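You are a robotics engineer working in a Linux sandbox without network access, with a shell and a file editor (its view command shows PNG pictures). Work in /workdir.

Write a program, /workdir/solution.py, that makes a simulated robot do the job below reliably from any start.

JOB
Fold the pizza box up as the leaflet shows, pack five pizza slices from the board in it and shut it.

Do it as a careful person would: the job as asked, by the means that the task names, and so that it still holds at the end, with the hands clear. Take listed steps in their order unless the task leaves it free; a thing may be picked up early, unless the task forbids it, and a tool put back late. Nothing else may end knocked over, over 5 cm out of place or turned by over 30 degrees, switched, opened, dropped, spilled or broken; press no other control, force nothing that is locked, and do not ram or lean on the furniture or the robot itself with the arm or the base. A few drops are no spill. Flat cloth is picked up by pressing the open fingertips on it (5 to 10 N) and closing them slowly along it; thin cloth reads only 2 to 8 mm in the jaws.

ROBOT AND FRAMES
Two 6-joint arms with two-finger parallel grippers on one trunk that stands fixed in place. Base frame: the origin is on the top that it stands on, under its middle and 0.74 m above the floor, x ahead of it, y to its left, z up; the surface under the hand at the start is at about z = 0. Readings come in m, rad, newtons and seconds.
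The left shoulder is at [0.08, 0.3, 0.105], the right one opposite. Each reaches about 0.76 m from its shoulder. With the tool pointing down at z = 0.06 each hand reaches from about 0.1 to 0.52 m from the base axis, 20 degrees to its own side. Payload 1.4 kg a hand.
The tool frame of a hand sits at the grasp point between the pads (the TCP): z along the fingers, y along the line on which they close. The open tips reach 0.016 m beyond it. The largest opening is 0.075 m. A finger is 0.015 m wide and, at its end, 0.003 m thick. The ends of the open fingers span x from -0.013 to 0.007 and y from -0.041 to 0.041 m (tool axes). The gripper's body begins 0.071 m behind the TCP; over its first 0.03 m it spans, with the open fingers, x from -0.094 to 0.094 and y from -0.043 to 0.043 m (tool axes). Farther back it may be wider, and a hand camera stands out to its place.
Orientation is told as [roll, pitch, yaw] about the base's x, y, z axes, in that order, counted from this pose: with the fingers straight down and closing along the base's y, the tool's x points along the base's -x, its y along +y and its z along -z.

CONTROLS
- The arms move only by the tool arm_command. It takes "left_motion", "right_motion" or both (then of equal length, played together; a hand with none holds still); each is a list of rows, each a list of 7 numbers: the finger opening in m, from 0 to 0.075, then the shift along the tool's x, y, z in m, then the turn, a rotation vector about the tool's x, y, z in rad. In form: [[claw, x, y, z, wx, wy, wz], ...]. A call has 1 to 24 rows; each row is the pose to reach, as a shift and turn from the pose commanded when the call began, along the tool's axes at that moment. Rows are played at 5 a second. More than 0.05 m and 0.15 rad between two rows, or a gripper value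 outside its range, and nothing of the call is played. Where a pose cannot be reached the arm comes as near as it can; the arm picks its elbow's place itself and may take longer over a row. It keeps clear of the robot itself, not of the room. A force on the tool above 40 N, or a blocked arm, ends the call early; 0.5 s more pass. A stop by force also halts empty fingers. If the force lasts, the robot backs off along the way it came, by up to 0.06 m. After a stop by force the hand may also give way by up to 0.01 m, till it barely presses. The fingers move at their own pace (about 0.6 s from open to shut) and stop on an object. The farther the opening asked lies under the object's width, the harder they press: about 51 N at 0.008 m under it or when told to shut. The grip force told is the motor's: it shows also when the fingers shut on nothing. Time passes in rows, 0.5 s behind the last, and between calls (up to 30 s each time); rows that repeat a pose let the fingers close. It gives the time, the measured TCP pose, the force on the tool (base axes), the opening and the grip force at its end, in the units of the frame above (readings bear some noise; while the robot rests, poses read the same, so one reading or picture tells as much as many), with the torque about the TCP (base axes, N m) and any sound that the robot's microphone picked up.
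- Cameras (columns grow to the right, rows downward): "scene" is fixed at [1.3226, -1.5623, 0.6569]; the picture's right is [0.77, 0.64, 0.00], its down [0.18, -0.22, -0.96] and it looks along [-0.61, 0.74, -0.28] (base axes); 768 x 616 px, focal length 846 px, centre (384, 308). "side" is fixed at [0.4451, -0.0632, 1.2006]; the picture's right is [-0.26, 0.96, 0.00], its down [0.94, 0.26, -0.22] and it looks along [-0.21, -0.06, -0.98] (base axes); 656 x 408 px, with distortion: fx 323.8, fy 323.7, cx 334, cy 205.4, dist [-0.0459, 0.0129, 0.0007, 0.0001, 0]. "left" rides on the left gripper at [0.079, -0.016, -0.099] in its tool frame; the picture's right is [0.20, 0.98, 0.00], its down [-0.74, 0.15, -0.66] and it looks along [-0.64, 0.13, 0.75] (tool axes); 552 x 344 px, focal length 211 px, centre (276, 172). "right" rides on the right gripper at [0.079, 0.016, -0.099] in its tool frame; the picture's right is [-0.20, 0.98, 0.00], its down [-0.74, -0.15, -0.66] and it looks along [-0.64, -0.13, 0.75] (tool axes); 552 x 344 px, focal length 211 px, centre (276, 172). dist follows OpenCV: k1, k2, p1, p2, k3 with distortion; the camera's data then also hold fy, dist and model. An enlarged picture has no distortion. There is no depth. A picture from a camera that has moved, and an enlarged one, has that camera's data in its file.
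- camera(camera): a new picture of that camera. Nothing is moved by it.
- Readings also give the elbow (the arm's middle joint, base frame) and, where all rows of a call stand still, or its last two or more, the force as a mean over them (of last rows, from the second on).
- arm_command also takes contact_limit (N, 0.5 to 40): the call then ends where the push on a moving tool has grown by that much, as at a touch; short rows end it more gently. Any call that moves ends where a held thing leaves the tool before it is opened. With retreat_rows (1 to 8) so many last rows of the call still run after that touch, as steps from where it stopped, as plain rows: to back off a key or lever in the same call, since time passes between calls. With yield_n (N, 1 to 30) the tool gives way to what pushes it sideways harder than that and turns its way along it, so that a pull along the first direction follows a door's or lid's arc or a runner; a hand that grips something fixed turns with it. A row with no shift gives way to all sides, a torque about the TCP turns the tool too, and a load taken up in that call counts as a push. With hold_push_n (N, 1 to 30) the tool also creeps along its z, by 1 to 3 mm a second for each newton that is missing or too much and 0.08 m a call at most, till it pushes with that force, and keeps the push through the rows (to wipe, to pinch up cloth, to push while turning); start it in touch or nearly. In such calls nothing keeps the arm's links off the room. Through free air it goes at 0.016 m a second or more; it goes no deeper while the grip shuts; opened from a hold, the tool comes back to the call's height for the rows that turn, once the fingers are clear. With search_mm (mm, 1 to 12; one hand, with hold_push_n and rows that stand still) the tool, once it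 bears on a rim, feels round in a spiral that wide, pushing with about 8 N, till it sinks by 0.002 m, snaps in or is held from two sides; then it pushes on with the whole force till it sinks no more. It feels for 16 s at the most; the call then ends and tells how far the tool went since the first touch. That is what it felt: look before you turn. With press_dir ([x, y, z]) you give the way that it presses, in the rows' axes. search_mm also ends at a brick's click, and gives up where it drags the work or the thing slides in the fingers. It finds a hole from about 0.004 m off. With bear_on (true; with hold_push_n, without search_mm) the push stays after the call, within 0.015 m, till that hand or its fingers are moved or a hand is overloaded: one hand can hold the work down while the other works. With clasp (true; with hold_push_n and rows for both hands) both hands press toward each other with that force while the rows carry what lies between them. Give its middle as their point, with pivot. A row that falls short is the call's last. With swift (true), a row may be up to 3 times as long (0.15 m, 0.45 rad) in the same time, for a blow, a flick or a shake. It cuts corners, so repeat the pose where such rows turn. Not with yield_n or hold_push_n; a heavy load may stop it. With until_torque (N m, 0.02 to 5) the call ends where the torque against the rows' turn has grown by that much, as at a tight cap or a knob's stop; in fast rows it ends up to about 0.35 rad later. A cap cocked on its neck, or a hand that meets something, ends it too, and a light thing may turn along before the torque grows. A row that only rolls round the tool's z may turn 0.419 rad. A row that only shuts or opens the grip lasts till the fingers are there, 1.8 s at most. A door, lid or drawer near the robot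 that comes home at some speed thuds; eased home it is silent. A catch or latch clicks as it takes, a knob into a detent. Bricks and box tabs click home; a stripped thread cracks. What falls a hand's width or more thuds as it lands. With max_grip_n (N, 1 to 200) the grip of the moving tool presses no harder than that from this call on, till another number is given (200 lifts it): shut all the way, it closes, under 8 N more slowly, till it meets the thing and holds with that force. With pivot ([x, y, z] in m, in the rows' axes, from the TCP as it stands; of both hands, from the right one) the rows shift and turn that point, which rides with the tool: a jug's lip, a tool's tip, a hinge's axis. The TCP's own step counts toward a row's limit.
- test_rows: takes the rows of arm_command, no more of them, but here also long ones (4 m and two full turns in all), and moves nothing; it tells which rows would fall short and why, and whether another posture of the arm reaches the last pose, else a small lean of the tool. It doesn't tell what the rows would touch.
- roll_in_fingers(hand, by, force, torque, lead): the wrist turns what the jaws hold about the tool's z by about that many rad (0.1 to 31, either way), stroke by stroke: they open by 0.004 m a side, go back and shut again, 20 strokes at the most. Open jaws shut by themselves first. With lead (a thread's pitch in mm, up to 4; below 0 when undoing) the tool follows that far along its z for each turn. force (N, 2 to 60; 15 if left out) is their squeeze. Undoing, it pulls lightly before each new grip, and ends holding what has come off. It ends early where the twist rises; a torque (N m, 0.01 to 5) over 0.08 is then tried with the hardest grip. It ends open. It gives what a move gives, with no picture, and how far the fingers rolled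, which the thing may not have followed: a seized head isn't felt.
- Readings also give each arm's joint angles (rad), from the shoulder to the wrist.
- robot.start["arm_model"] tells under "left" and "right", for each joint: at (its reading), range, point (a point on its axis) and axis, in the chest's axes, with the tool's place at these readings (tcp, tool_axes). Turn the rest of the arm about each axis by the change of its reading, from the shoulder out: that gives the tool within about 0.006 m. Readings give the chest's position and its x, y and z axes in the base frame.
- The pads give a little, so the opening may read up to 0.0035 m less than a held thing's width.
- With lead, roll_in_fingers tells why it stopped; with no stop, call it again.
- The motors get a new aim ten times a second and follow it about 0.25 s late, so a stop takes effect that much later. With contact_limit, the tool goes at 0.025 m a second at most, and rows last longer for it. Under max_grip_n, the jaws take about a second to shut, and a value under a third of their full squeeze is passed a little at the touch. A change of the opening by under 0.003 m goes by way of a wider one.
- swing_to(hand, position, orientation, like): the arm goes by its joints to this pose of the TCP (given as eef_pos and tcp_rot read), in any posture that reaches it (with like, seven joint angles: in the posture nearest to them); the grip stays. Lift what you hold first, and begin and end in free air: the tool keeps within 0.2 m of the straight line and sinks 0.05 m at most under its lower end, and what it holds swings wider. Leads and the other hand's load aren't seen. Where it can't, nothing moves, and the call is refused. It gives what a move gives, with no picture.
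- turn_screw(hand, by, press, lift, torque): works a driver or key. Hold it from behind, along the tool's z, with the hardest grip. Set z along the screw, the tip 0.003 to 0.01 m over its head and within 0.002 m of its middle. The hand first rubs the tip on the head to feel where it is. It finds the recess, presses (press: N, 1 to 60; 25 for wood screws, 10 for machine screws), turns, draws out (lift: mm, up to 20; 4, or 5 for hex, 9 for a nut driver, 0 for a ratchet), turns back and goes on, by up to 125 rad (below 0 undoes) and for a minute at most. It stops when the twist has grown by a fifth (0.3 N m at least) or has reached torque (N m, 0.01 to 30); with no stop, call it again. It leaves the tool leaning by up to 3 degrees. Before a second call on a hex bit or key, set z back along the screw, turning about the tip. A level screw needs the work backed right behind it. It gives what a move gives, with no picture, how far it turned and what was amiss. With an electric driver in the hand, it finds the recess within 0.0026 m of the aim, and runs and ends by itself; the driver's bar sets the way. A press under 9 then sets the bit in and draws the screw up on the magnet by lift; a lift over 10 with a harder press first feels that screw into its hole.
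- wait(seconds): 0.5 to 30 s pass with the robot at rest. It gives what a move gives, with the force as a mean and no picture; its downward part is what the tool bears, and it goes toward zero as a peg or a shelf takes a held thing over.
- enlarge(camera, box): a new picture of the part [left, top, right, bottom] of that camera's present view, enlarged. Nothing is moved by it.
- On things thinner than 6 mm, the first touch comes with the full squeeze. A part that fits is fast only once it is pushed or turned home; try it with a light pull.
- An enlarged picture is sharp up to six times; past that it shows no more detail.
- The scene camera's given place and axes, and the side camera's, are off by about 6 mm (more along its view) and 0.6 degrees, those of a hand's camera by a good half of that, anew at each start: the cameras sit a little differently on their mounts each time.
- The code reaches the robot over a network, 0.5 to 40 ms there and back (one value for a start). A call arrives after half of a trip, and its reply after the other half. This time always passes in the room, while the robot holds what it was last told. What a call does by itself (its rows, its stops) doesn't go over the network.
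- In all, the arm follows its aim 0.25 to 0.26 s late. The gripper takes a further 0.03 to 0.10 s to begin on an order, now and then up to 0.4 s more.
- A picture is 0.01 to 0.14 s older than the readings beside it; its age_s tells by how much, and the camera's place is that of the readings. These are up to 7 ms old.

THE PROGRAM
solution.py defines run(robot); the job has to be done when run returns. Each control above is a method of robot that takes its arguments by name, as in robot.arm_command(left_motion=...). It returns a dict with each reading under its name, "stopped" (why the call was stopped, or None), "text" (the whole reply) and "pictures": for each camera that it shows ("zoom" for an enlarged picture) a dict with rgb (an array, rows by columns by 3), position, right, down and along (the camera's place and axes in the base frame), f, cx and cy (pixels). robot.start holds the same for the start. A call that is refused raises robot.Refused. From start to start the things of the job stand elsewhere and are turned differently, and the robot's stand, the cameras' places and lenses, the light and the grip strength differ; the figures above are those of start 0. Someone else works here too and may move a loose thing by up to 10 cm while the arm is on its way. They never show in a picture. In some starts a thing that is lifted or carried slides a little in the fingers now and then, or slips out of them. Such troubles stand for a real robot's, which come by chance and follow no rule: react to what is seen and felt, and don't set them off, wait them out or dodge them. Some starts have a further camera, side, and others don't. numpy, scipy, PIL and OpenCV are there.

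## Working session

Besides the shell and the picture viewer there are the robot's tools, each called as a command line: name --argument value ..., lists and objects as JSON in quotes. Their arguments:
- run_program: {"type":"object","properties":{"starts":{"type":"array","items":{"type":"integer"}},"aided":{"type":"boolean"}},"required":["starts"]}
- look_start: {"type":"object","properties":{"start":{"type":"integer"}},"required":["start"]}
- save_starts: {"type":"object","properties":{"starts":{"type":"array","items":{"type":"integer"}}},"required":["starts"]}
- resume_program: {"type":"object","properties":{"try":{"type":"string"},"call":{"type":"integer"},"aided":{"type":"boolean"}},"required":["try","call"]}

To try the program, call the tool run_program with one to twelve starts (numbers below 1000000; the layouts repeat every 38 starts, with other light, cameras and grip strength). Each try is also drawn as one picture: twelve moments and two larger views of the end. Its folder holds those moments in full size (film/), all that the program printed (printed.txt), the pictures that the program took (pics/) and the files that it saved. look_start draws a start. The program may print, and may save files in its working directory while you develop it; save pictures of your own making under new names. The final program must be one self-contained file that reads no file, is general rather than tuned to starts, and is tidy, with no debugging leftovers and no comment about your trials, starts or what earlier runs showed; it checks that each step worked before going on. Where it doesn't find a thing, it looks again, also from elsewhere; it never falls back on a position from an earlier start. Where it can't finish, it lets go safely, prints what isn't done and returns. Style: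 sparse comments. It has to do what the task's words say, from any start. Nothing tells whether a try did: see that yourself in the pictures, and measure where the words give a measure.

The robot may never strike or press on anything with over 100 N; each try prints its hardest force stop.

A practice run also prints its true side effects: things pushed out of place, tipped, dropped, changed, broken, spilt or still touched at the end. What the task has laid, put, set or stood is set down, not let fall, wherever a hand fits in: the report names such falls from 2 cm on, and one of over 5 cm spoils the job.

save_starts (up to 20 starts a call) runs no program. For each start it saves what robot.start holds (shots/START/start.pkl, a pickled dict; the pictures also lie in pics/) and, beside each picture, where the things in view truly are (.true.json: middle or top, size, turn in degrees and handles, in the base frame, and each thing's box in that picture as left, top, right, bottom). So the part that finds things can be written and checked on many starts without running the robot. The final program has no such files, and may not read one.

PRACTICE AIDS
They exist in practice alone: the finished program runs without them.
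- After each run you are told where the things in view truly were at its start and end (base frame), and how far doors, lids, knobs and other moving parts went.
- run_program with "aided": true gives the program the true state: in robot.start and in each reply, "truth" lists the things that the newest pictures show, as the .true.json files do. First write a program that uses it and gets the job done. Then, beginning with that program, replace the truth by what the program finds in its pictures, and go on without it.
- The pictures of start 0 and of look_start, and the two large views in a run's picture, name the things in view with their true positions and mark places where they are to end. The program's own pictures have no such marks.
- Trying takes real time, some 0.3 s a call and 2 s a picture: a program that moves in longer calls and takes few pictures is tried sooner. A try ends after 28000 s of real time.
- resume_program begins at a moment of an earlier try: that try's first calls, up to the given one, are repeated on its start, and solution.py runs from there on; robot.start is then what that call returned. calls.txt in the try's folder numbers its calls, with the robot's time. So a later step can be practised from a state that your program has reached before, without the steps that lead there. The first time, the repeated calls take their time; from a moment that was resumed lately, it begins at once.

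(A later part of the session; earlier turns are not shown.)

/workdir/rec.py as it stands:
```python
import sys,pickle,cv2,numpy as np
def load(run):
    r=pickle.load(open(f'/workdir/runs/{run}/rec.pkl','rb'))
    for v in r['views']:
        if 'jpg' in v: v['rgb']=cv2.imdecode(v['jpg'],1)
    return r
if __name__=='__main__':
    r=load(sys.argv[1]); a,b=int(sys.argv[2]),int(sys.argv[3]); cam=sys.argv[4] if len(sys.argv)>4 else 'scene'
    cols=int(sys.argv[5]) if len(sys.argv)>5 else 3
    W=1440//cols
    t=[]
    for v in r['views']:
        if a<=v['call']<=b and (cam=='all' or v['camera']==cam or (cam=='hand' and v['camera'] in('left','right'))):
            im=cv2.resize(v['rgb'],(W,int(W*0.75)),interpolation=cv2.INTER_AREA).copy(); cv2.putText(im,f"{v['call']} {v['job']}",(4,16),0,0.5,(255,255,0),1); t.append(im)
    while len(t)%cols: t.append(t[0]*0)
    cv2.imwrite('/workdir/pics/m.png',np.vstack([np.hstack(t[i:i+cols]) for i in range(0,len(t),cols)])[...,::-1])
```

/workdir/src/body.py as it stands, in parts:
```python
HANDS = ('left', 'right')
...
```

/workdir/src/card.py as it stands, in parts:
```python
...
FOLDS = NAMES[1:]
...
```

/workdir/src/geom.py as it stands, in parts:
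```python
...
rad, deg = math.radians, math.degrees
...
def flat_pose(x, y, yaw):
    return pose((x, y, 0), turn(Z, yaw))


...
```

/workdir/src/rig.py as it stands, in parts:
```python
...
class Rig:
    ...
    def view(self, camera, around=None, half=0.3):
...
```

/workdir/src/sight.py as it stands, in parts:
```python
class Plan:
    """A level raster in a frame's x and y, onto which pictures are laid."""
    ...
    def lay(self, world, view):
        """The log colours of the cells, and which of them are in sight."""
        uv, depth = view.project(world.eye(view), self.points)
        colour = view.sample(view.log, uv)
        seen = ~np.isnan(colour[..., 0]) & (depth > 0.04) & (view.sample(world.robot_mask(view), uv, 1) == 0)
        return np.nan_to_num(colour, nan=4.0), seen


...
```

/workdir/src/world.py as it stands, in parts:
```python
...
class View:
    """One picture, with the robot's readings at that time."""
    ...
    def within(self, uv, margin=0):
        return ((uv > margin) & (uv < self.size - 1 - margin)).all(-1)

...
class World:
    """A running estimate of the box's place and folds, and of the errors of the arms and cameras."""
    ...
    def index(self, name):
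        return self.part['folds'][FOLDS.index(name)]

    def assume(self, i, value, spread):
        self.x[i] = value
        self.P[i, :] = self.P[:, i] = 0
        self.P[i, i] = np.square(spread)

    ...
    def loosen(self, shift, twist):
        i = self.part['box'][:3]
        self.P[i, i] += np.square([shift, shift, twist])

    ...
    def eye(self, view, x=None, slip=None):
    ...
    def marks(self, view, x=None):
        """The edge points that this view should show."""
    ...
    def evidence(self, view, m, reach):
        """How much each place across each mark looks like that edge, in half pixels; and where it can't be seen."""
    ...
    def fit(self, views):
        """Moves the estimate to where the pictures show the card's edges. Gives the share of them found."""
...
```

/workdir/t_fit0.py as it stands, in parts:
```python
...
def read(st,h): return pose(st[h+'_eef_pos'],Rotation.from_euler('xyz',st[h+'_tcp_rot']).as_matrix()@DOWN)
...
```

```bash
cd /workdir; cat src/plan.py
```

```text
CELL = 0.015
PRESSES = [(turn(Y, -rad(lean)) @ turn(X, rad(side)) @ turn(Z, rad(roll)) @ DOWN, math.hypot(lean, side) / 60 + abs(roll) / 500)
           for lean, side in ((0, 0), (12, 0), (24, 0), (34, 0), (0, 25), (0, -25), (20, 25), (20, -25)) for roll in (0, 50, -50, 95, -95)]
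AROUND = np.stack(np.meshgrid(*[np.arange(-0.9, 0.9, CELL)] * 2, indexing='ij'), -1)


def lookup(raster, corner, cell, xy):
    i = np.clip(np.round((xy - corner) / cell).astype(int), 0, np.array(raster.shape) - 1)
    return raster[i[..., 0], i[..., 1]]


def stand_map(chain, paths):
    """For each place of an arm's foot in the box's frame: how far it is inside the region whence one of the paths is in reach."""
    feet = AROUND.reshape(-1, 2)
    good = np.zeros(len(feet), bool)
    for Ts in paths:
        left = np.nonzero(~good & (np.linalg.norm(feet - Ts[0, :2, 3], axis=1) < 0.7))[0]
        for T in Ts[np.unique(np.linspace(0, len(Ts) - 1, 12).astype(int))]:
            d = T[:2, 3] - feet[left]
            ahead = np.zeros((len(left), 4, 4))
            c, s = (d / (np.linalg.norm(d, axis=1, keepdims=True) + 1e-9)).T[..., None]
            ahead[:, 0], ahead[:, 1], ahead[:, 2] = c * T[0] + s * T[1], c * T[1] - s * T[0], T[2]
            ahead[:, :2, 3] = chain.base + np.outer(np.linalg.norm(d, axis=1), (1, 0))
            left = left[chain.joints(ahead)[1] > 0.1]
        good[left] = True
    good = good.reshape(AROUND.shape[:2])
    return (ndimage.distance_transform_edt(good) - 0.5) * CELL


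class Job:
    """One step of the work: the ways to do it, the panels that the hand is meant to touch, and how the box is held."""

    def __init__(self, name, rank, angles, after, make, busy=(), hold=None, picks=None):
        self.name, self.rank, self.angles, self.after = name, rank, dict(angles), after
        self.make, self.busy, self.hold, self.picks = make, busy, hold, picks
        self.on_wall = hold in ('side', 'stop')
        self.folds = {n: rad(a) for n, a in angles.items()}

    def grips(self):
        if self.hold == 'stop':
            return stops()
        return wall_grips(self.angles, (0, 12, -12, 24, -24, 35, -35), True)

    def ways(self):
        card = Space(card_slabs(np.eye(4), self.folds, [*self.busy, *lying(self.folds)]))
        ways = []
        for way in self.make():
            free = card.clearance(hand_balls(way.Ts, way.spans)).min()
            way.cost += 100 * max(0, 0.008 - free)
            if free > -0.002 and way.cost < np.inf:
                ways.append(way)
        return ways


def wall_grips(angles, leans=(0,), sides_only=False):
    """Pinches from above on the walls that stand: pose at rest, pose upright, and cost."""
    out, places = [], (0, 0.012, -0.015, -0.03) if sides_only else PLACES['side']
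    folds = {name: rad(a) for name, a in angles.items()}
    for name, places in (('side+', places), ('side-', places), ('front', () if sides_only else (0, -0.07, 0.07))):
        if angles[name] > (85 if name == 'front' else 40):
            along = PANELS[name]['axis']
            across = np.cross(Z, along)
            pinched = ['front', 'rim', 'inner', 'ear+', 'ear-'] if name == 'front' else [name]
            others = Space(card_slabs(np.eye(4), folds, pinched + lying(folds)))
            upright, height = (88, 0.022) if sides_only else (90, 0.027)
            for s, flip, lean in itertools.product(places, (1, -1), leans):
                foot = PANELS[name]['point'] + s * np.abs(along) - 0.003 * across * (name == 'front')
                R = turn(along, rad(upright - 90)) @ turn(across, rad(lean)) @ axes(-Z, flip * across)
                Ts = np.array([tip_pose(foot + turn(along, rad(a)) @ across * height, R) for a in (angles[name], upright)])
                free = others.clearance(hand_balls(Ts, 0.045)).min()
                if free > 0.005:
                    out.append((*Ts, abs(lean) / 40 + abs(s) + 50 * max(0, 0.012 - free)))
    return out


def stops():
    """Shut fingers that lean against the front wall: pose near it, pose at it, and cost."""
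    out = []
    for s, flip, tilt, lean in itertools.product((0, 0.025, -0.025, 0.05, -0.05), (1, -1), (38, 50), (0, 15, -15, 30, -30)):
        T = tip_pose(vec(STOP[0], s, STOP[1]), turn(Y, rad(tilt)) @ turn(X, rad(lean)) @ axes(-Z, flip * X))
        out.append((shifted(T, 0.012 * X), T, abs(lean) / 60 + 6 * abs(s) + (tilt - 38) / 60))
    return out


class Hands(Rig):
    """Chooses hands and postures for the jobs, and keeps the arms clear of things and of each other."""

    def __init__(self, robot):
        super().__init__(robot)
        self.site = None
        self.holding = None
        self.maps = {}
        self.tries = collections.Counter()
        self.strains, self.balks, self.jams = (collections.Counter() for _ in range(3))
        self.dice = np.random.default_rng(0)

    def space(self, hand):
        w, arm = self.world, self.balls(other(hand)) + (0, 0, 0, 0.012)
        return Space([TABLE_SLAB] + card_slabs(w.box(), w.folds()) + self.site.slabs(), np.vstack([POST_BALLS, arm]))

    def route(self, hand, step, load=None):
        jaw = max(step.span, self.width(hand))
        return free_path(self.world.chain[hand], self.space(hand), self.posture(hand), self.posture(hand, step.T), jaw, load)

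    def travel(self, hand, step, load=None):
        chain = self.world.chain[hand]
        if not self.synced[hand]:
            self.swing(hand, self.aim[hand].T)
        route = self.route(hand, step, load)
        if route is None:
            raise Snag('no free path')
        steps = [Step(T, step.jaw) for T in chain.forward(joint_path(route, 0.13))[1:]]
        self.move(hand, *steps, pace=0.045 if load is None else 0.03, rest=1, **({} if load is not None else {'max_grip_n': 200}))

    def sweep(self, hand, job, way, box):
        """The balls of the arm along this way and the room that it has, if it is in reach and clear of things."""
        wary = min(2, self.balks[job.name])
        q, room = self.world.reach(hand, box @ way.Ts)
        if room.min() > 0.05 + 0.04 * wary and (self.site.support(apply(box, way.ground)) > 0.008).all():
            balls = arm_balls(self.world.chain[hand], q, way.spans)
            if (Space(self.site.slabs()).clearance(balls).min() > 0.003 and Space(balls=POST_BALLS).clearance(balls).min() > 0.018 + 0.012 * wary
                    and Space(self.site.slabs(), POST_BALLS).clearance(carried(box, way.sweep)).min(initial=1) > 0.002):
                return balls, room.min()

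    def holds(self, hand, job, box):
        """The poses in which this hand could hold the box: approach, hold and cost."""
        if job.on_wall:
            return [(box @ rest, box @ up, cost) for rest, up, cost in job.grips]
        out = []
        for spot in job.hold:
            p = apply(box, (*spot, THICK))
            d = p[:2] - self.world.chain[hand].base
            if self.site.support(p) > 0.015 and np.linalg.norm(d) < 0.62:
                facing = turn(Z, math.atan2(d[1], d[0]))
                for R, cost in PRESSES:
                    T = tip_pose(p, facing @ R)
                    out.append((T, T, cost + 0.3 * (abs(spot[0]) > 0.079)))
        return out

    def find_hold(self, hand, job, box, balls, sweep):
        """The best hold for this hand that keeps out of the way of the other one and the card: cost, approach and hold."""
        avoid, card = Space(balls=balls), Space(balls=carried(box, sweep))
        if self.holding == hand and not job.on_wall and self.aim[hand].wrench.any() and box is self.here:
            spot = apply(inv(box) @ self.aim[hand].T, (0, 0, TIP))[:2]
            if (np.linalg.norm(np.array(job.hold) - spot, axis=1).min() < 0.02
                    and min(space.clearance(self.balls(hand)).min() for space in (avoid, card)) > 0.015):
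                return -0.5, None, None
        holds = self.holds(hand, job, box)
        if not holds:
            return None
        near, Ts, cost = (np.array(a) for a in zip(*holds))
        shifts = [box[:3, :3] @ vec(x - STOP[0], 0, z - STOP[1]) for x, z in STEER[1::4]] if job.hold == 'stop' else [0.045 * Z]
        q, room = self.world.reach(hand, Ts)
        ok = np.nonzero((room > 0.1) & np.all([self.world.reach(hand, pose(d) @ Ts)[1] > 0.05 for d in shifts], 0))[0]
        if not len(ok):
            return None
        arm = arm_balls(self.world.chain[hand], q[ok], 0.0)
        free = Space(card_slabs(box, job.folds, lying(job.folds)) + self.site.slabs()).clearance(arm)[:, FINGERS * job.on_wall:].min(1)
        free = np.min([free, card.clearance(arm).min(1), Space(balls=POST_BALLS).clearance(arm).min(1) - 0.015], 0)
        apart = np.min([avoid.clearance(arm)] + [avoid.clearance(arm + (*d, 0)) + 0.004 for d in shifts], (0, 2))
        cost = cost[ok] + 40 * np.maximum(0, 0.02 - free) + 30 * np.maximum(0, 0.035 - apart) + 100 * (np.minimum(free, apart) < 0.005)
        i = np.argmin(cost)
        return (cost[i], near[ok[i]], Ts[ok[i]]) if cost[i] < 50 else None

    def choose(self, jobs, box=None):
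        """The best job, hand, way and hold with the box at this place, or None."""
        self.here = self.world.box()
        box = self.here if box is None else box
        options = [(way.cost + 4 * max(0, 0.25 - found[1]) + 0.3 * (hand == self.holding) + self.tries[job.name] * self.dice.uniform(0, 0.8),
                    job, hand, way, found[0])
                   for job in jobs for way in job.ways for hand in way.hands for found in [self.sweep(hand, job, way, box)] if found]
        best = None
        for cost, job, hand, way, balls in sorted(options, key=lambda o: o[0])[:20]:
            if best and cost - 0.5 > best[0]:
                break
            hold = self.find_hold(other(hand), job, box, balls, way.sweep) if job.hold else (0, None, None)
            if hold and (not best or cost + hold[0] < best[0]):
                best = (cost + hold[0], job, hand, way, balls, hold[1:])
        return best and best[1:]

    def let_go(self):
        if self.holding:
            hand, self.holding = self.holding, None
            T, jaw = self.aim[hand].T, 0.035 * (self.width(hand) > 0.0008)
            self.move(hand, *[Step(T, jaw)] * 3, Step(shifted(T, 0.045 * Z), jaw))

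    def make_room(self, hand, balls):
        """Takes this hand out of the way of the balls, if it is in it."""
        avoid, chain = Space(balls=balls), self.world.chain[hand]
        if avoid.clearance(self.balls(hand)).min() > 0.03:
            return
        outward = 1 if hand == 'left' else -1
        Ts = np.array([pose(np.r_[chain.base, 0.135] + r * turn(Z, a)[:, 0], turn(Z, a) @ DOWN)
                       for a in outward * np.radians([-40, -20, 0, 20, 40, 60]) for r in (0.2, 0.28, 0.35)])
        q = chain.joints(Ts)[0]
        parked = arm_balls(chain, q, 0.03)
        free = np.minimum(avoid.clearance(parked), self.space(hand).clearance(parked) + 0.02).min(1)
        for best in np.argsort(0.005 * np.abs(q - self.posture(hand)).sum(1) - np.minimum(free, 0.06))[:5]:
            if self.route(hand, Step(Ts[best], self.aim[hand].jaw)):
                return self.travel(hand, Step(Ts[best], self.aim[hand].jaw))

    def take_hold(self, hand, near, T, how, first=True):
        jaw = 0.045 if how == 'side' else 0.0
        above = Step(shifted(near, 0.04 * Z), jaw)
        if first:
            self.make_room(other(hand), arm_balls(self.world.chain[hand], self.world.reach(hand, [above.T, T])[0], jaw))
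        self.travel(hand, above)
        self.holding = hand
        if how == 'side':
            self.move(hand, Step(near, jaw), Step(T, 0), rest=5, max_grip_n=40)
            if self.width(hand) < 0.0008:
                raise Snag('no wall in the fingers')
        elif how == 'stop':
            self.move(hand, Step(near, 0), Step(T, 0), pace=0.015, rest=1)
        else:
            self.feel(hand, Step(T, 0), (0, 0, TIP), THICK, 15)

    def picks(self, piece):
        """For each hand and pitch of the tool, the best way to pick this slice: cost, slice and tool pose."""
        others = Space([TABLE_SLAB] + [slab for slab in self.site.slabs() if slab[0] is not piece], POST_BALLS)
        middle, out = vec(0, 0, 0.012), {}
        options = [(abs(tilt) / 10 + abs(yaw) / 15, pitch, piece @ about(middle, Y, rad(tilt)) @ about(middle, Z, rad(yaw)) @ slice_grip(pitch, flip))
                   for tilt in (0, 12, -12) for yaw in (0, 12, -12, 20, -20) for pitch in PITCHES for flip in (1, -1)]
        Ts = np.array([T for _, _, T in options])
        for hand in HANDS:
            q, room = self.world.reach(hand, Ts)
            room = np.minimum(room, self.world.reach(hand, pose(0.05 * Z) @ Ts)[1] + 0.03)
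            for i in np.nonzero(room > 0.06)[0]:
                cost, pitch, T = options[i]
                cost += 4 * max(0, 0.25 - room[i])
                if cost < out.get((hand, pitch), [9])[0] and others.clearance(arm_balls(self.world.chain[hand], q[i], 0.064)).min() > 0.002:
                    out[hand, pitch] = (cost, piece, T)
        best = min([cost for cost, _, _ in out.values()], default=0)
        return {key: pick for key, pick in out.items() if pick[0] < best + 1.5}

    def fetch(self, hand, piece, T, pitch):
        """Picks the slice up. Gives its shape in the tool's frame, as balls."""
        above = shifted(T, 0.05 * Z)
        self.make_room(other(hand), arm_balls(self.world.chain[hand], self.world.reach(hand, [above, T])[0], OPEN))
        self.travel(hand, Step(above, 0.066))
        T = self.check_slice(hand, piece) @ inv(piece) @ T
        above = shifted(T, 0.05 * Z)
        self.move(hand, Step(shifted(T, 0.02 * Z), 0.066), Step(T, 0.066), pace=0.012, rest=1)
        self.move(hand, Step(T, 0), rest=3, max_grip_n=OPT.get('bite', 6.5))
        if not 0.028 < self.width(hand) < 0.049:
            raise Snag('no slice in the fingers')
        self.carrying = hand
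        self.site.slices = [other_piece for other_piece in self.site.slices if other_piece is not piece]
        self.move(hand, Step(above, 0, span=0.042), pace=0.015)
        centres = apply(inv(slice_grip(pitch, 1)), [(x, y, 0.01) for x in (-0.011, 0.011) for y in np.linspace(-0.043, 0.043, 5)])
        return np.insert(centres, 3, 0.012, 1)

    def perform(self, job, hand, way, balls, hold):
        start, late = way.steps[0].placed(self.world.box()), job.hold and hold[0] is not None and self.jams[job.name] % 2
        if not job.hold or hold[0] is not None:
            self.let_go()
            if job.hold and not late:
                self.take_hold(other(hand), *hold, job.hold)
            else:
                self.make_room(other(hand), np.vstack([balls.reshape(-1, 4), carried(self.world.box(), way.sweep)]))
        load = self.fetch(hand, *job.picks[hand, way.pitch][1:], way.pitch) if job.picks else None
        self.jams[job.name] += 1
        self.travel(hand, start, load)
        if late:
            self.take_hold(other(hand), *hold, job.hold, False)
        self.jams[job.name] -= 1
        box, self.clicks = self.check_box(hand), 0
        for move in way.moves[1:]:
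            if move.steps and move.steps[0].jaw > 0.04:
                self.carrying = None
            try:
                self.play(hand, move, box, 0.88 ** min(2, self.strains[job.name]))
            except Snag as snag:
                self.strains[job.name] += 'force' in str(snag)
                self.balks[job.name] += 'reach' in str(snag)
                raise
            for name, angle in move.leaves.items():
                self.world.assume(self.world.index(name), rad(angle), 0.1)

    def play(self, hand, move, box, vigour):
        steps = [s.placed(box, vigour) for s in move.steps]
        if move.aside:
            T = inv(box) @ self.aim[other(hand)].T
            tip = apply(T, (0, 0, TIP))
            self.move(other(hand), *[Step(box @ shifted(T, vec(x, tip[1], z) - tip), 0) for x, z in move.aside], **move.options)
        elif move.feel is None:
            self.move(hand, *steps, **move.options)
            if move.pinches and self.width(hand) < 0.0008:
                raise Snag('no card in the fingers')
            for again in move.again:
                if not move.till(self.now, hand):
                    self.play(hand, again, box, vigour)
        else:
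            height = apply(steps[0].T, move.feel)[2]
            box[2, 3] += self.feel(hand, steps[0], move.feel, THICK if height > 0.0025 else 0.0)

    def margins(self, key, paths, places):
        """For each hand, how far the box could be off from each place (x, y, heading) with one of the paths in reach."""
        if key not in self.maps:
            self.maps[key] = stand_map(self.world.chain['left'], paths())
        return np.array([lookup(self.maps[key], AROUND[0, 0], CELL, seen_from(places, self.world.chain[h].base)) for h in HANDS])

    def job_margin(self, job, places):
        work = np.full((2, len(places)), -1.0)
        for pitch, hands in {way.pitch: way.hands for way in job.ways}.items():
            rows = [HANDS.index(hand) for hand in hands]
            margins = self.margins((job.name, pitch), lambda: [way.Ts for way in job.ways if way.pitch == pitch], places)
            work[rows] = np.maximum(work, margins)[rows]
        if job.on_wall:
            grips = lambda: [T[None] for _, T, cost in job.grips if cost < 0.7]
            work = np.minimum(work, self.margins(job.hold, grips, places)[::-1])
        elif job.hold:
            d = np.array([np.linalg.norm(seen_from(places, self.world.chain[h].base)[:, None] - job.hold, axis=2) for h in HANDS])
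            work = np.minimum(work, np.minimum(0.55 - d, d - 0.17).max(2)[::-1])
        ground = job.ways[0].ground[:, :2] if job.ways else []
        return np.min([work.max(0)] + [self.site.support(spread(places, p)) for p in ground], 0)

    def footing(self, places, folds, least=-1.0):
        """The room to spare that the box has at each place: to the table's edge, the board, the stand and the arms' feet."""
        points = np.vstack([apply(T, np.insert(MARK_XY[MARK_PANEL == i][::4], 2, 0, 1)) for i, T in enumerate(panel_frames(folds).values())])
        free = np.column_stack([self.site.support(places[:, :2]) - 0.08, np.ones((len(places), 3))])
        for p in points[np.argsort(-np.linalg.norm(points[:, :2], axis=1))]:
            rows = np.nonzero((free >= least).all(1))[0]
            free[rows, 1:] = np.minimum(free[rows, 1:], self.site.room(spread(places[rows], p[:2]), p[2]))
        return free

    def relocate(self, jobs, ready):
        """Drags the box by one of its walls to where the most of the coming jobs can be done."""
        w = self.world
        x, y, heading = w.x[:3]
        grid = np.stack(np.meshgrid(x + 0.02 * np.arange(-int((x - 0.08) / 0.02), (0.6 - x) / 0.02),
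                                    y + 0.02 * np.arange(-int((y + 0.6) / 0.02), (0.6 - y) / 0.02),
                                    heading + np.radians(np.arange(0, 360, 10)), indexing='ij'), -1)
        places = grid.reshape(-1, 3)
        origin = np.argmin(np.abs(places - w.x[:3]).sum(1))
        least = np.minimum(0, self.footing(places[[origin]], w.folds())[0] - 0.003)
        free = self.footing(places, w.folds(), least)
        nodes = np.nonzero((free >= least).all(1))[0]
        places, free, origin = places[nodes], free[nodes], np.searchsorted(nodes, origin)
        grips = [g for g in wall_grips(ready[0].angles) if g[2] < 0.03]
        if not grips:
            raise Snag('no wall to drag the box by')
        usable = np.vstack([self.margins(up.round(2).tobytes(), lambda: [np.array([up, shifted(up, 0.045 * Z)])], places)
                            for _, up, _ in grips]) > 0
        effort, before = csgraph.dijkstra(drag_graph(grid.shape[:3], nodes, free, usable), directed=False, indices=origin, return_predecessors=True)
        margin = np.array([self.job_margin(job, places) for job in jobs])
        score, chain = np.zeros(len(places)), np.ones(len(places), bool)
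        for rank in sorted({job.rank for job in jobs}):
            group = margin[[job.rank == rank for job in jobs]]
            score += chain * ((group > 0.012) * (1 + 10 * np.minimum(group, 0.045))).sum(0)
            chain &= (group > 0.012).all(0)
        first = margin[[job in ready for job in jobs]].max(0)
        score += 30 * np.minimum(first, 0.03) + 25 * np.minimum(free, 0.025).sum(1) - effort[:len(places)] / 25
        score[first <= 0] = -np.inf
        score[origin] = -np.inf
        for _ in range(30):
            goal = np.argmax(score)
            if score[goal] == -np.inf:
                break
            if self.choose(ready, flat_pose(*places[goal])):
                route = [goal]
                while route[-1] != origin:
                    route.append(before[route[-1]])
                layer, index = np.divmod(route[::-1], len(places))
                end = 1 + np.argmax(layer[1:] != layer[1])
                grip, hand = divmod(layer[1] - 1, 2)
                return self.drag(HANDS[hand], grips[grip], places[index[1:end]], free[index[1:end]])
            score[np.linalg.norm((places - places[goal]) * (1, 1, 0.15), axis=1) < 0.03] = -np.inf
        raise Snag('no place for the box')

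    def drag(self, hand, grip, places, free):
        near, up, _ = grip
        places = np.column_stack([places[:, :2], np.unwrap(places[:, 2])])

        def line(a, b):
            return np.linspace(a, b, 2 + int(np.linalg.norm((b - a) * (1, 1, 0.2)) / 0.02))

        route, i = [], 0
        while i < len(places) - 1:
            for j in range(len(places) - 1, i, -1):
                part = line(places[i], places[j])
                reach = self.world.reach(hand, [flat_pose(*p) @ up for p in part])[1]
                if reach.min() > 0.08 and (self.footing(part, self.world.folds()) >= np.minimum(0.01, free[i:j + 1].min(0)) - 0.003).all():
                    break
            route, i = route + [flat_pose(*p) for p in part[1:]], j
        self.let_go()
        Ts = [box @ up for box in route]
        self.make_room(other(hand), arm_balls(self.world.chain[hand], self.world.reach(hand, Ts)[0], 0.0))
        box = self.world.box()
        self.take_hold(hand, box @ near, box @ up, 'side')
        self.move(hand, *[Step(T, 0) for T in Ts], pace=0.02, twist=0.1, rest=1)
        self.world.put_box(route[-1])
        self.let_go()
        return hand


def seen_from(places, point):
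    d = (complex(*point) - (places[:, 0] + 1j * places[:, 1])) * np.exp(-1j * places[:, 2])
    return np.column_stack([d.real, d.imag])


def spread(places, point):
    d = complex(*point) * np.exp(1j * places[:, 2])
    return places[:, :2] + np.column_stack([d.real, d.imag])


def drag_graph(shape, nodes, free, usable):
    """Layer 0 holds the places with the box let go; each further layer the places with one grip on it."""
    n = len(nodes)
    number = np.full(shape, -1)
    number.ravel()[nodes] = np.arange(n)
    number = np.pad(np.pad(number, ((1, 1), (1, 1), (0, 0)), constant_values=-1), ((0, 0), (0, 0), (1, 1)), 'wrap')
    at = np.array(np.unravel_index(nodes, shape)) + 1
    toll = 1 + (60 * np.maximum(0, 0.012 - free) + 300 * np.maximum(0, -free)).sum(1)
    edges = []
    for layer, ok in enumerate(usable, 1):
        a = np.nonzero(ok)[0]
        edges.append((a, layer * n + a, np.full(len(a), 6.0)))
        for step in list(itertools.product((-1, 0, 1), repeat=3))[:13]:
            b = number[tuple(at[:, a] + np.array(step)[:, None])]
            both = (b >= 0) & ok[b]
            edges.append((layer * n + a[both], layer * n + b[both], 0.25 * np.linalg.norm(step) * (toll[a[both]] + toll[b[both]])))
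    a, b, cost = (np.concatenate(e) for e in zip(*edges))
    return sparse.csr_matrix((cost, (a, b)), shape=(n * (len(usable) + 1),) * 2)
```

```bash
cd /workdir; cat build.sh; cat t_state.py; ls runs | tr '\n' ' '; for n in 2 8 9 12 13 15 19 10 18; do echo -n "$n: "; tail -n1 f$n.txt; done; cat fk.sh
```

```text
#!/bin/bash
cd /workdir; : > solution.py; for f in geom kin card body world space rig ops site plan jobs sight packer "$@"; do cat src/$f.py >> solution.py; done; python3 -m py_compile solution.py
"""Planner state from a recorded run: state(run, layout, call) -> g, angles"""
import sys,rec
src=open('/workdir/fake.py').read().split("if __name__")[0]; exec(src)
log=lambda *a: None
def state(run,n,call):
    R=rec.load(run); v=[v for v in R['views'] if v['call']<=call][-1]
    g=setup(n); g.robot.start=R['start']; g.world.x=v['x'].copy()
    for h in HANDS: g.robot.T[h]=read_pose(v['reply'],h); g.robot.w[h]=v['reply'][h+'_width']
    g.now=g.robot.reply()
    for h in HANDS: g.rebase(h,g.robot.w[h])
    return g,{k:v['truth']['folds'].get(k,0.) for k in FOLDS}
if __name__=='__main__':
    np.set_printoptions(precision=2)
    g,a=state('045_start49',11,423)
    jobs=coming_jobs(a,[]); c=g.choose(ready_jobs(jobs)); job,h,way=c[:3]; print(job.name,h,way.cost)
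    g.take_hold(other(h),*c[4],job.hold)
    st=way.steps[0].placed(g.world.box()); qa,qb=g.posture(h),g.posture(h,st.T); print(qa,qb,g.world.chain[h].joints([g.aim[h].T,st.T])[1])
    sp=g.space(h); print([sp.clearance(arm_balls(g.world.chain[h],q,0.075)).min() for q in(qa,qb)], g.route(h,st))
002_start0 003_start4 004_start1 005_start1 006_start1 007_start1 008_start1 009_start1 010_start1 011_start1 012_start1 013_start1 014_start1 015_start1 016_start1 017_start1 018_start1 019_start1 020_start1 021_start1 022_start1 023_start0 023_start1 023_start2 023_start3 024_start1 025_start1 026_start1 027_start1 028_start1 029_start1 030_start1 031_start1 031_start115 031_start39 031_start77 032_start1 032_start115 032_start153 032_start39 032_start77 033_start1 033_start115 033_start153 033_start191 033_start229 033_start267 033_start39 033_start77 034_start1 034_start115 034_start153 034_start39 034_start77 035_start77 036_start1 036_start115 036_start153 036_start191 036_start39 036_start77 037_start1 037_start115 037_start39 037_start77 038_start1 038_start115 038_start39 038_start77 039_start1 039_start39 040_start0 040_start1 040_start11 040_start14 040_start39 040_start4 040_start43 040_start44 040_start49 040_start5 040_start52 040_start6 041_start0 041_start1 041_start11 041_start12 041_start14 041_start15 041_start17 041_start2 041_start4 041_start5 041_start6 041_start7 042_start0 042_start1 042_start11 042_start12 042_start14 042_start15 042_start17 042_start2 042_start4 042_start5 042_start6 042_start7 043_start0 043_start1 043_start11 043_start12 043_start14 043_start15 043_start17 043_start2 043_start4 043_start5 043_start6 043_start7 044_start38 044_start39 044_start42 044_start43 044_start44 044_start49 044_start52 044_start77 044_start81 044_start82 044_start87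 044_start90 045_start39 045_start41 045_start43 045_start45 045_start49 045_start52 045_start54 045_start77 045_start87 045_start90 2: SNAG no free path [('crack', 'ear+'), ('crack', 'ear-'), ('crack', 'heel+')]
8: tuck ear- r cost 0.0 t=127 cpu 0.9
9: SNAG no place for the box [('lock', 'front')]
12: SNAG no place for the box [('lock', 'front')]
13: SNAG no place for the box [('lock', 'front')]
15: SNAG no place for the box [('lock', 'front')]
19: SNAG no place for the box [('lock', 'front')]
10: SNAG no place for the box [('pack3', 'slice')]
18: SNAG no place for the box [('pack1', 'slice')]
#!/bin/bash
for n in "$@"; do OMP_NUM_THREADS=1 timeout 900 python3 fake.py $n > f$n.txt 2>&1; done
```

```bash
cd /workdir; python3 -c "
import rec
r=rec.load('045_start41')
for i,v in enumerate(r['views'][:60]): print(i,v['camera'],v['call'],v['job'],v['rgb'].shape,round(v['f']), end=' | ')
print(len(r['views']))
print(r['views'][0]['truth']['slices'][:1], r['views'][0]['truth']['board'], r['views'][0]['truth']['box'])
"
```

```text
0 scene 1 ('survey', '') (616, 768, 3) 1121 | 1 scene 2 ('survey', '') (616, 768, 3) 738 | 2 side 3 ('survey', '') (412, 656, 3) 960 | 3 side 4 ('survey', '') (412, 656, 3) 869 | 4 left 7 ('survey', '') (344, 552, 3) 211 | 5 left 9 ('survey', '') (344, 552, 3) 211 | 6 left 11 ('survey', '') (344, 552, 3) 211 | 7 right 14 ('survey', '') (344, 552, 3) 211 | 8 right 16 ('survey', '') (344, 552, 3) 211 | 9 right 18 ('survey', '') (344, 552, 3) 211 | 10 side 19 ('survey', '') (408, 656, 3) 469 | 11 left 21 ('calibrate', '') (344, 552, 3) 211 | 12 left 23 ('calibrate', '') (344, 552, 3) 211 | 13 left 25 ('calibrate', '') (344, 552, 3) 211 | 14 left 28 ('calibrate', '') (344, 552, 3) 211 | 15 right 31 ('calibrate', '') (344, 552, 3) 211 | 16 right 33 ('calibrate',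 '') (344, 552, 3) 211 | 17 right 36 ('calibrate', '') (344, 552, 3) 211 | 18 left 39 ('pry', 'side-') (344, 552, 3) 211 | 19 left 46 ('pry', 'side-') (344, 552, 3) 211 | 20 scene 47 ('pry', 'side-') (616, 768, 3) 1308 | 21 left 49 ('pry', 'side-') (344, 552, 3) 211 | 22 left 56 ('pry', 'side-') (344, 552, 3) 211 | 23 scene 57 ('pry', 'side-') (616, 768, 3) 1317 | 24 left 59 ('pry', 'side-') (344, 552, 3) 211 | 25 scene 65 ('pry', 'side-') (616, 768, 3) 1597 | 26 left 67 ('pry', 'side-') (344, 552, 3) 211 | 27 scene 68 ('pry', 'side-') (616, 768, 3) 1330 | 28 left 71 ('press', 'side-') (344, 552, 3) 211 | 29 left 76 ('press', 'side-') (344, 552, 3) 211 | 30 scene 77 ('press', 'side-') (616, 768, 3) 1347 | 31 left 82 ('drag', 'box') (344, 552, 3) 211 | 32 scene 83 ('drag', 'box') (616, 768, 3) 1249 | 33 left 85 ('pry', 'side+') (344, 552, 3) 211 | 34 left 92 ('pry', 'side+') (344, 552, 3) 211 | 35 scene 93 ('pry', 'side+') (616, 768, 3) 1248 | 36 left 95 ('pry', 'side+') (344, 552, 3) 211 | 37 left 102 ('pry', 'side+') (344, 552, 3) 211 | 38 scene 103 ('pry', 'side+') (616, 768, 3) 1248 | 39 left 105 ('press', 'side+') (344, 552, 3) 211 | 40 left 111 ('press', 'side+') (344, 552, 3) 211 | 41 scene 112 ('press', 'side+') (616, 768, 3) 1248 | 42 right 119 ('crack', 'heel+') (344, 552, 3) 211 | 43 right 125 ('crack', 'heel+') (344, 552, 3) 211 | 44 scene 126 ('crack', 'heel+') (616, 768, 3) 1249 | 45 left 135 ('crack', 'ear-') (344, 552, 3) 211 | 46 left 140 ('crack', 'ear-') (344, 552, 3) 211 | 47 scene 141 ('crack', 'ear-') (616, 768, 3) 1248 | 48 left 149 ('tuck', 'ear-') (344, 552, 3) 211 | 49 left 154 ('tuck', 'ear-') (344, 552, 3) 211 | 50 scene 155 ('tuck', 'ear-') (616, 768, 3) 1248 | 51 left 157 ('crack', 'heel-') (344, 552, 3) 211 | 52 left 162 ('crack', 'heel-') (344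, 552, 3) 211 | 53 scene 163 ('crack', 'heel-') (616, 768, 3) 1251 | 54 left 165 ('tuck', 'heel-') (344, 552, 3) 211 | 55 left 169 ('tuck', 'heel-') (344, 552, 3) 211 | 56 scene 170 ('tuck', 'heel-') (616, 768, 3) 1249 | 57 left 177 ('drag', 'box') (344, 552, 3) 211 | 58 scene 178 ('drag', 'box') (616, 768, 3) 1281 | 59 left 185 ('crack', 'ear+') (344, 552, 3) 211 | 183
[{'name': 'pizza slice', 'centre': [0.424, 0.3, 0.022], 'size': [0.042, 0.105, 0.02], 'yaw': 54.0, 'tilt': 0, 'foot_top_z': [0.012, 0.032]}] {'name': 'board', 'centre': [0.512, 0.303, 0.006], 'size': [0.235, 0.3, 0.012], 'yaw': 58.0, 'tilt': 0, 'foot_top_z': [0.0, 0.012]} {'name': 'pizza box', 'centre': [0.221, 0.09, 0.002], 'size': [0.253, 0.158, 0.003], 'yaw': 133.0, 'tilt': 0, 'foot_top_z': [0.0, 0.003]}
```

```bash
cd /workdir; cat > vis.py <<'EOF'
"""Offline harness for the vision code."""
import sys, time, pickle, rec
for _f in 'geom kin card body world space rig ops site plan jobs sight packer dbg'.split():
    exec(compile(open(f'/workdir/src/{_f}.py').read(), f'src/{_f}.py', 'exec'))
np.set_printoptions(suppress=True, precision=1, linewidth=200)


def mkview(v):
    T = v['told']
    return View(v['camera'], dict(rgb=v['rgb'], f=v['f'], cx=v['centre'][0] + 0.5, cy=v['centre'][1] + 0.5, right=T[:3, 0], down=T[:3, 1], along=T[:3, 2], position=T[:3, 3]), v['reply'])


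def tbox(truth):
    b = truth['box']
    return flat_pose(b['centre'][0], b['centre'][1], rad(b['yaw'] - 90))


def sheet(ims, cols, name='pics/m.png', W=None):
    W = W or 1500 // cols
    ims = [cv2.resize(im, (W, int(W * im.shape[0] / im.shape[1])), interpolation=cv2.INTER_AREA) for im in ims]
    H = max(im.shape[0] for im in ims)
    ims = [np.pad(im, ((0, H - im.shape[0]), (0, 0), (0, 0))) for im in ims]
    while len(ims) % cols:
        ims.append(ims[0] * 0)
    cv2.imwrite('/workdir/' + name, np.vstack([np.hstack(ims[i:i + cols]) for i in range(0, len(ims), cols)])[..., ::-1])


def survey_views(R):
    return [View(c, p, R['start']) for c, p in R['start']['pictures'].items()] + [mkview(v) for v in R['views'] if v['job'] == ('survey', '')][:10]
EOF
cat > t_g0.py <<'EOF'
from vis import *
ims=[]
for run in sys.argv[1:]:
    R=rec.load(run); w=World(R['start']); views=survey_views(R)
    plan=Plan(np.eye(4),(-0.1,-0.75),(0.85,0.75),0.004)
    for group in (('scene',),('side',),HANDS):
        acc=np.zeros((*plan.xy.shape[:2],3)); n=np.zeros(plan.xy.shape[:2])
        for v in views[4:]:
            if v.camera in group:
                c,s=plan.lay(w,v); acc+=c*s[...,None]; n+=s
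        ims.append(np.clip(np.exp(acc/np.maximum(n,1)[...,None])-12,0,255).astype(np.uint8)[::-1,::-1])
sheet(ims,3)
EOF
python3 t_g0.py 045_start41 045_start43 045_start52 045_start87
```

```text
(no output)
```

View /workdir/pics/m.png

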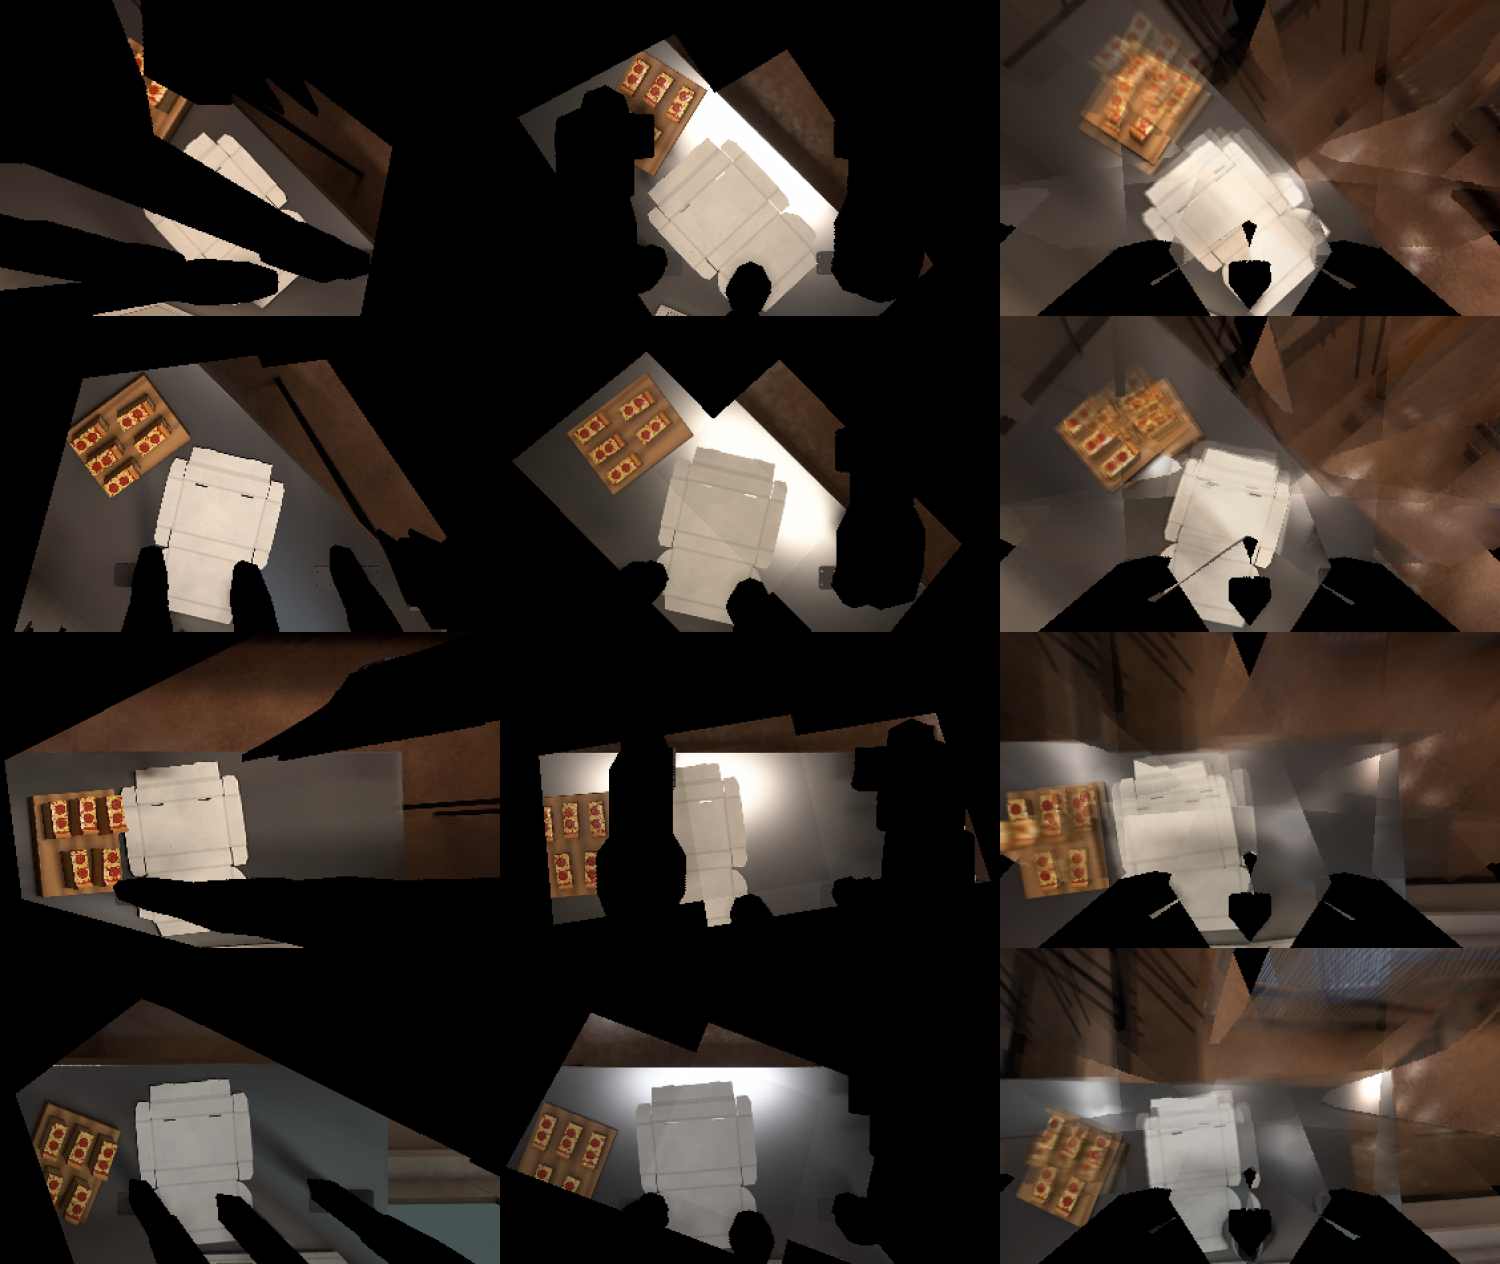

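```bash
cd /workdir; cat > t_s0.py <<'EOF'
from vis import *
ims=[]
for run in sys.argv[1:]:
    R=rec.load(run); w=World(R['start'])
    vs=[v for v in R['views'] if v['job'] and v['job'][0].startswith('pack') and v['camera'] in HANDS]
    v=vs[0]; w.x=v['x']; view=mkview(v); ims.append(view.rgb)
    b=v['truth']['board']; B=flat_pose(*b['centre'][:2],rad(b['yaw']))
    plan=Plan(B,(-0.14,-0.19),(0.14,0.19),0.001,0.032)
    c,s=plan.lay(w,view); ims.append(np.clip(np.exp(c)-12,0,255).astype(np.uint8)*s[...,None])
    v=[u for u in R['views'] if u['camera']=='side' and u['call']<v['call']][-1]; view=mkview(v)
    c,s=plan.lay(w,view); ims.append(np.clip(np.exp(c)-12,0,255).astype(np.uint8)*s[...,None])
sheet(ims,3)
EOF
python3 t_s0.py 045_start41 045_start39 045_start52
```

```text
(no output)
```

View /workdir/pics/m.png

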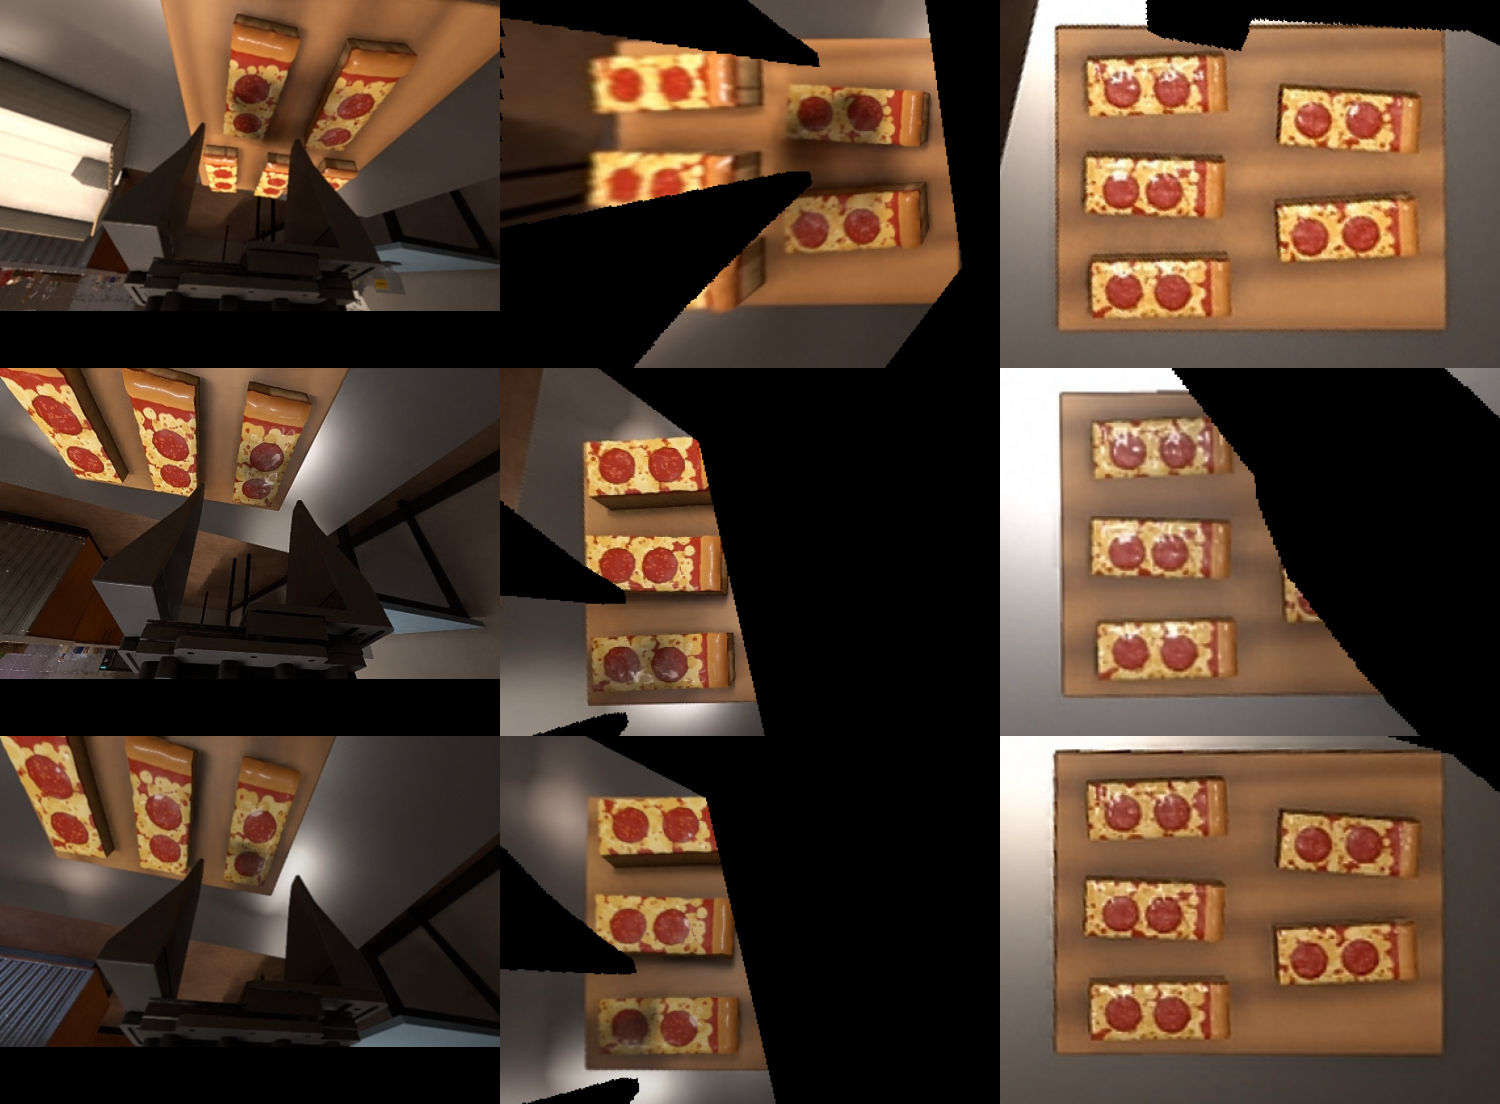

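```bash
cd /workdir; cat >> vis.py <<'EOF'


def looks(R):
    """Groups of views taken together after a job: (job, [records])."""
    V, out = R['views'], []
    for i, v in enumerate(V[:-1]):
        if v['camera'] in HANDS and V[i + 1]['camera'] == 'scene' and V[i + 1]['call'] == v['call'] + 1 and v['job'][0] not in ('survey', 'calibrate'):
            g = [v, V[i + 1]]
            if i + 2 < len(V) and V[i + 2]['camera'] == 'side' and V[i + 2]['call'] == v['call'] + 2:
                g.append(V[i + 2])
            out.append((v['job'], g))
    return out


def overlay(w, view, scale=2, crop=True):
    m = w.marks(view)
    im = cv2.resize(view.rgb, None, fx=scale, fy=scale, interpolation=cv2.INTER_LINEAR)
    if not len(m['uv']):
        return im
    s, blind = w.evidence(view, m, 2)
    for p, c, f, b in zip(m['uv'], m['cut'], s.max(1), blind.any(1)):
        if not b:
            cv2.circle(im, (int((p[0] + 0.5) * scale * 4), int((p[1] + 0.5) * scale * 4)), 7, ((0, 200, 0) if c else (0, 120, 255)) if f > 0.2 else ((255, 0, 0) if c else (255, 0, 255)), -1, shift=2)
    if crop:
        uv = m['uv'][view.within(m['uv'])]
        if len(uv):
            lo, hi = np.maximum(0, uv.min(0) - 25), np.minimum(view.size, uv.max(0) + 25)
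            c, h = (lo + hi) / 2, max((hi - lo)[0] / 2, (hi - lo)[1] / 1.4)
            lo, hi = (np.maximum(0, c - (h, 0.7 * h)) * scale).astype(int), ((c + (h, 0.7 * h)) * scale).astype(int)
            im = im[lo[1]:hi[1], lo[0]:hi[0]]
    return np.ascontiguousarray(im)
EOF
cat > t_o.py <<'EOF'
from vis import *
R=rec.load(sys.argv[1]); w=World(R['start']); L=looks(R); ims=[]
print([(i,j) for i,(j,g) in enumerate(L)])
for i in map(int,sys.argv[2:]):
    job,g=L[i]; w.x,w.P=g[0]['x'].copy(),g[0]['P'].copy(); w.loosen(0.008,0.04)
    for k in FOLDS: w.assume(w.index(k),rad(g[-1]['truth']['folds'].get(k,0)),0.04)
    vs=[mkview(v) for v in g]; print(job,[round(w.fit([v]),2) for v in vs],{k:round(a) for k,a in g[-1]['truth']['folds'].items()})
    ims+=[overlay(w,v) for v in vs]
sheet(ims,3)
EOF
python3 t_o.py 045_start39 12 -14 -6 -1
```

```text
[(0, ('pry', 'side+')), (1, ('pry', 'side+')), (2, ('pry', 'side-')), (3, ('pry', 'side-')), (4, ('pry', 'side-')), (5, ('press', 'side+')), (6, ('crack', 'ear+')), (7, ('crack', 'heel+')), (8, ('crack', 'ear-')), (9, ('tuck', 'ear-')), (10, ('drag', 'box')), (11, ('crack', 'heel-')), (12, ('tuck', 'heel-')), (13, ('drag', 'box')), (14, ('pry', 'inner')), (15, ('pry', 'inner')), (16, ('raise', 'front')), (17, ('drag', 'box')), (18, ('lock', 'front')), (19, ('pry', 'flap')), (20, ('pry', 'flap')), (21, ('pry', 'wing-')), (22, ('pry', 'wing-')), (23, ('press', 'flap')), (24, ('press', 'flap')), (25, ('press', 'wing-')), (26, ('flatten', 'wing-')), (27, ('drag', 'box')), (28, ('drag', 'box')), (29, ('drag', 'box')), (30, ('pry', 'wing+')), (31, ('pry', 'wing+')), (32, ('press', 'wing+')), (33, ('flatten', 'wing+')), (34, ('drag', 'box')), (35, ('drag', 'box')), (36, ('raise', 'lid')), (37, ('pack0', 'slice')), (38, ('pack1', 'slice')),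 (39, ('pack2', 'slice')), (40, ('pack3', 'slice')), (41, ('pack4', 'slice')), (42, ('shut', 'lid')), (43, ('shut', 'lid'))]
('tuck', 'heel-') [np.float64(0.69), np.float64(0.64), np.float64(0.69)] {'ear-': 72, 'side-': 70, 'front': 0, 'rim': 0, 'inner': 0, 'heel-': 89, 'back': 0, 'ear+': 74, 'wing-': 0, 'side+': 77, 'heel+': 87, 'wing+': 0, 'lid': 0, 'flap': 0}
('pry', 'wing+') [np.float64(0.58), np.float64(0.48), np.float64(0.47)] {'ear-': 90, 'side-': 89, 'front': 90, 'rim': 82, 'inner': 97, 'heel-': 88, 'back': 0, 'ear+': 90, 'wing-': 97, 'side+': 90, 'heel+': 86, 'wing+': 10, 'lid': 0, 'flap': 81}
('pack1', 'slice') [np.float64(0.49), np.float64(0.39), np.float64(0.21)] {'ear-': 90, 'side-': 89, 'front': 90, 'rim': 82, 'inner': 97, 'heel-': 88, 'back': 21, 'ear+': 90, 'wing-': 97, 'side+': 90, 'heel+': 88, 'wing+': 90, 'lid': -1, 'flap': 81}
('shut', 'lid') [np.float64(0.59), np.float64(0.41), np.float64(0.41)] {'ear-': 90, 'side-': 90, 'front': 90, 'rim': 82, 'inner': 97, 'heel-': 89, 'back': 87, 'ear+': 90, 'wing-': 97, 'side+': 90, 'heel+': 88, 'wing+': 90, 'lid': 92, 'flap': 88}
```

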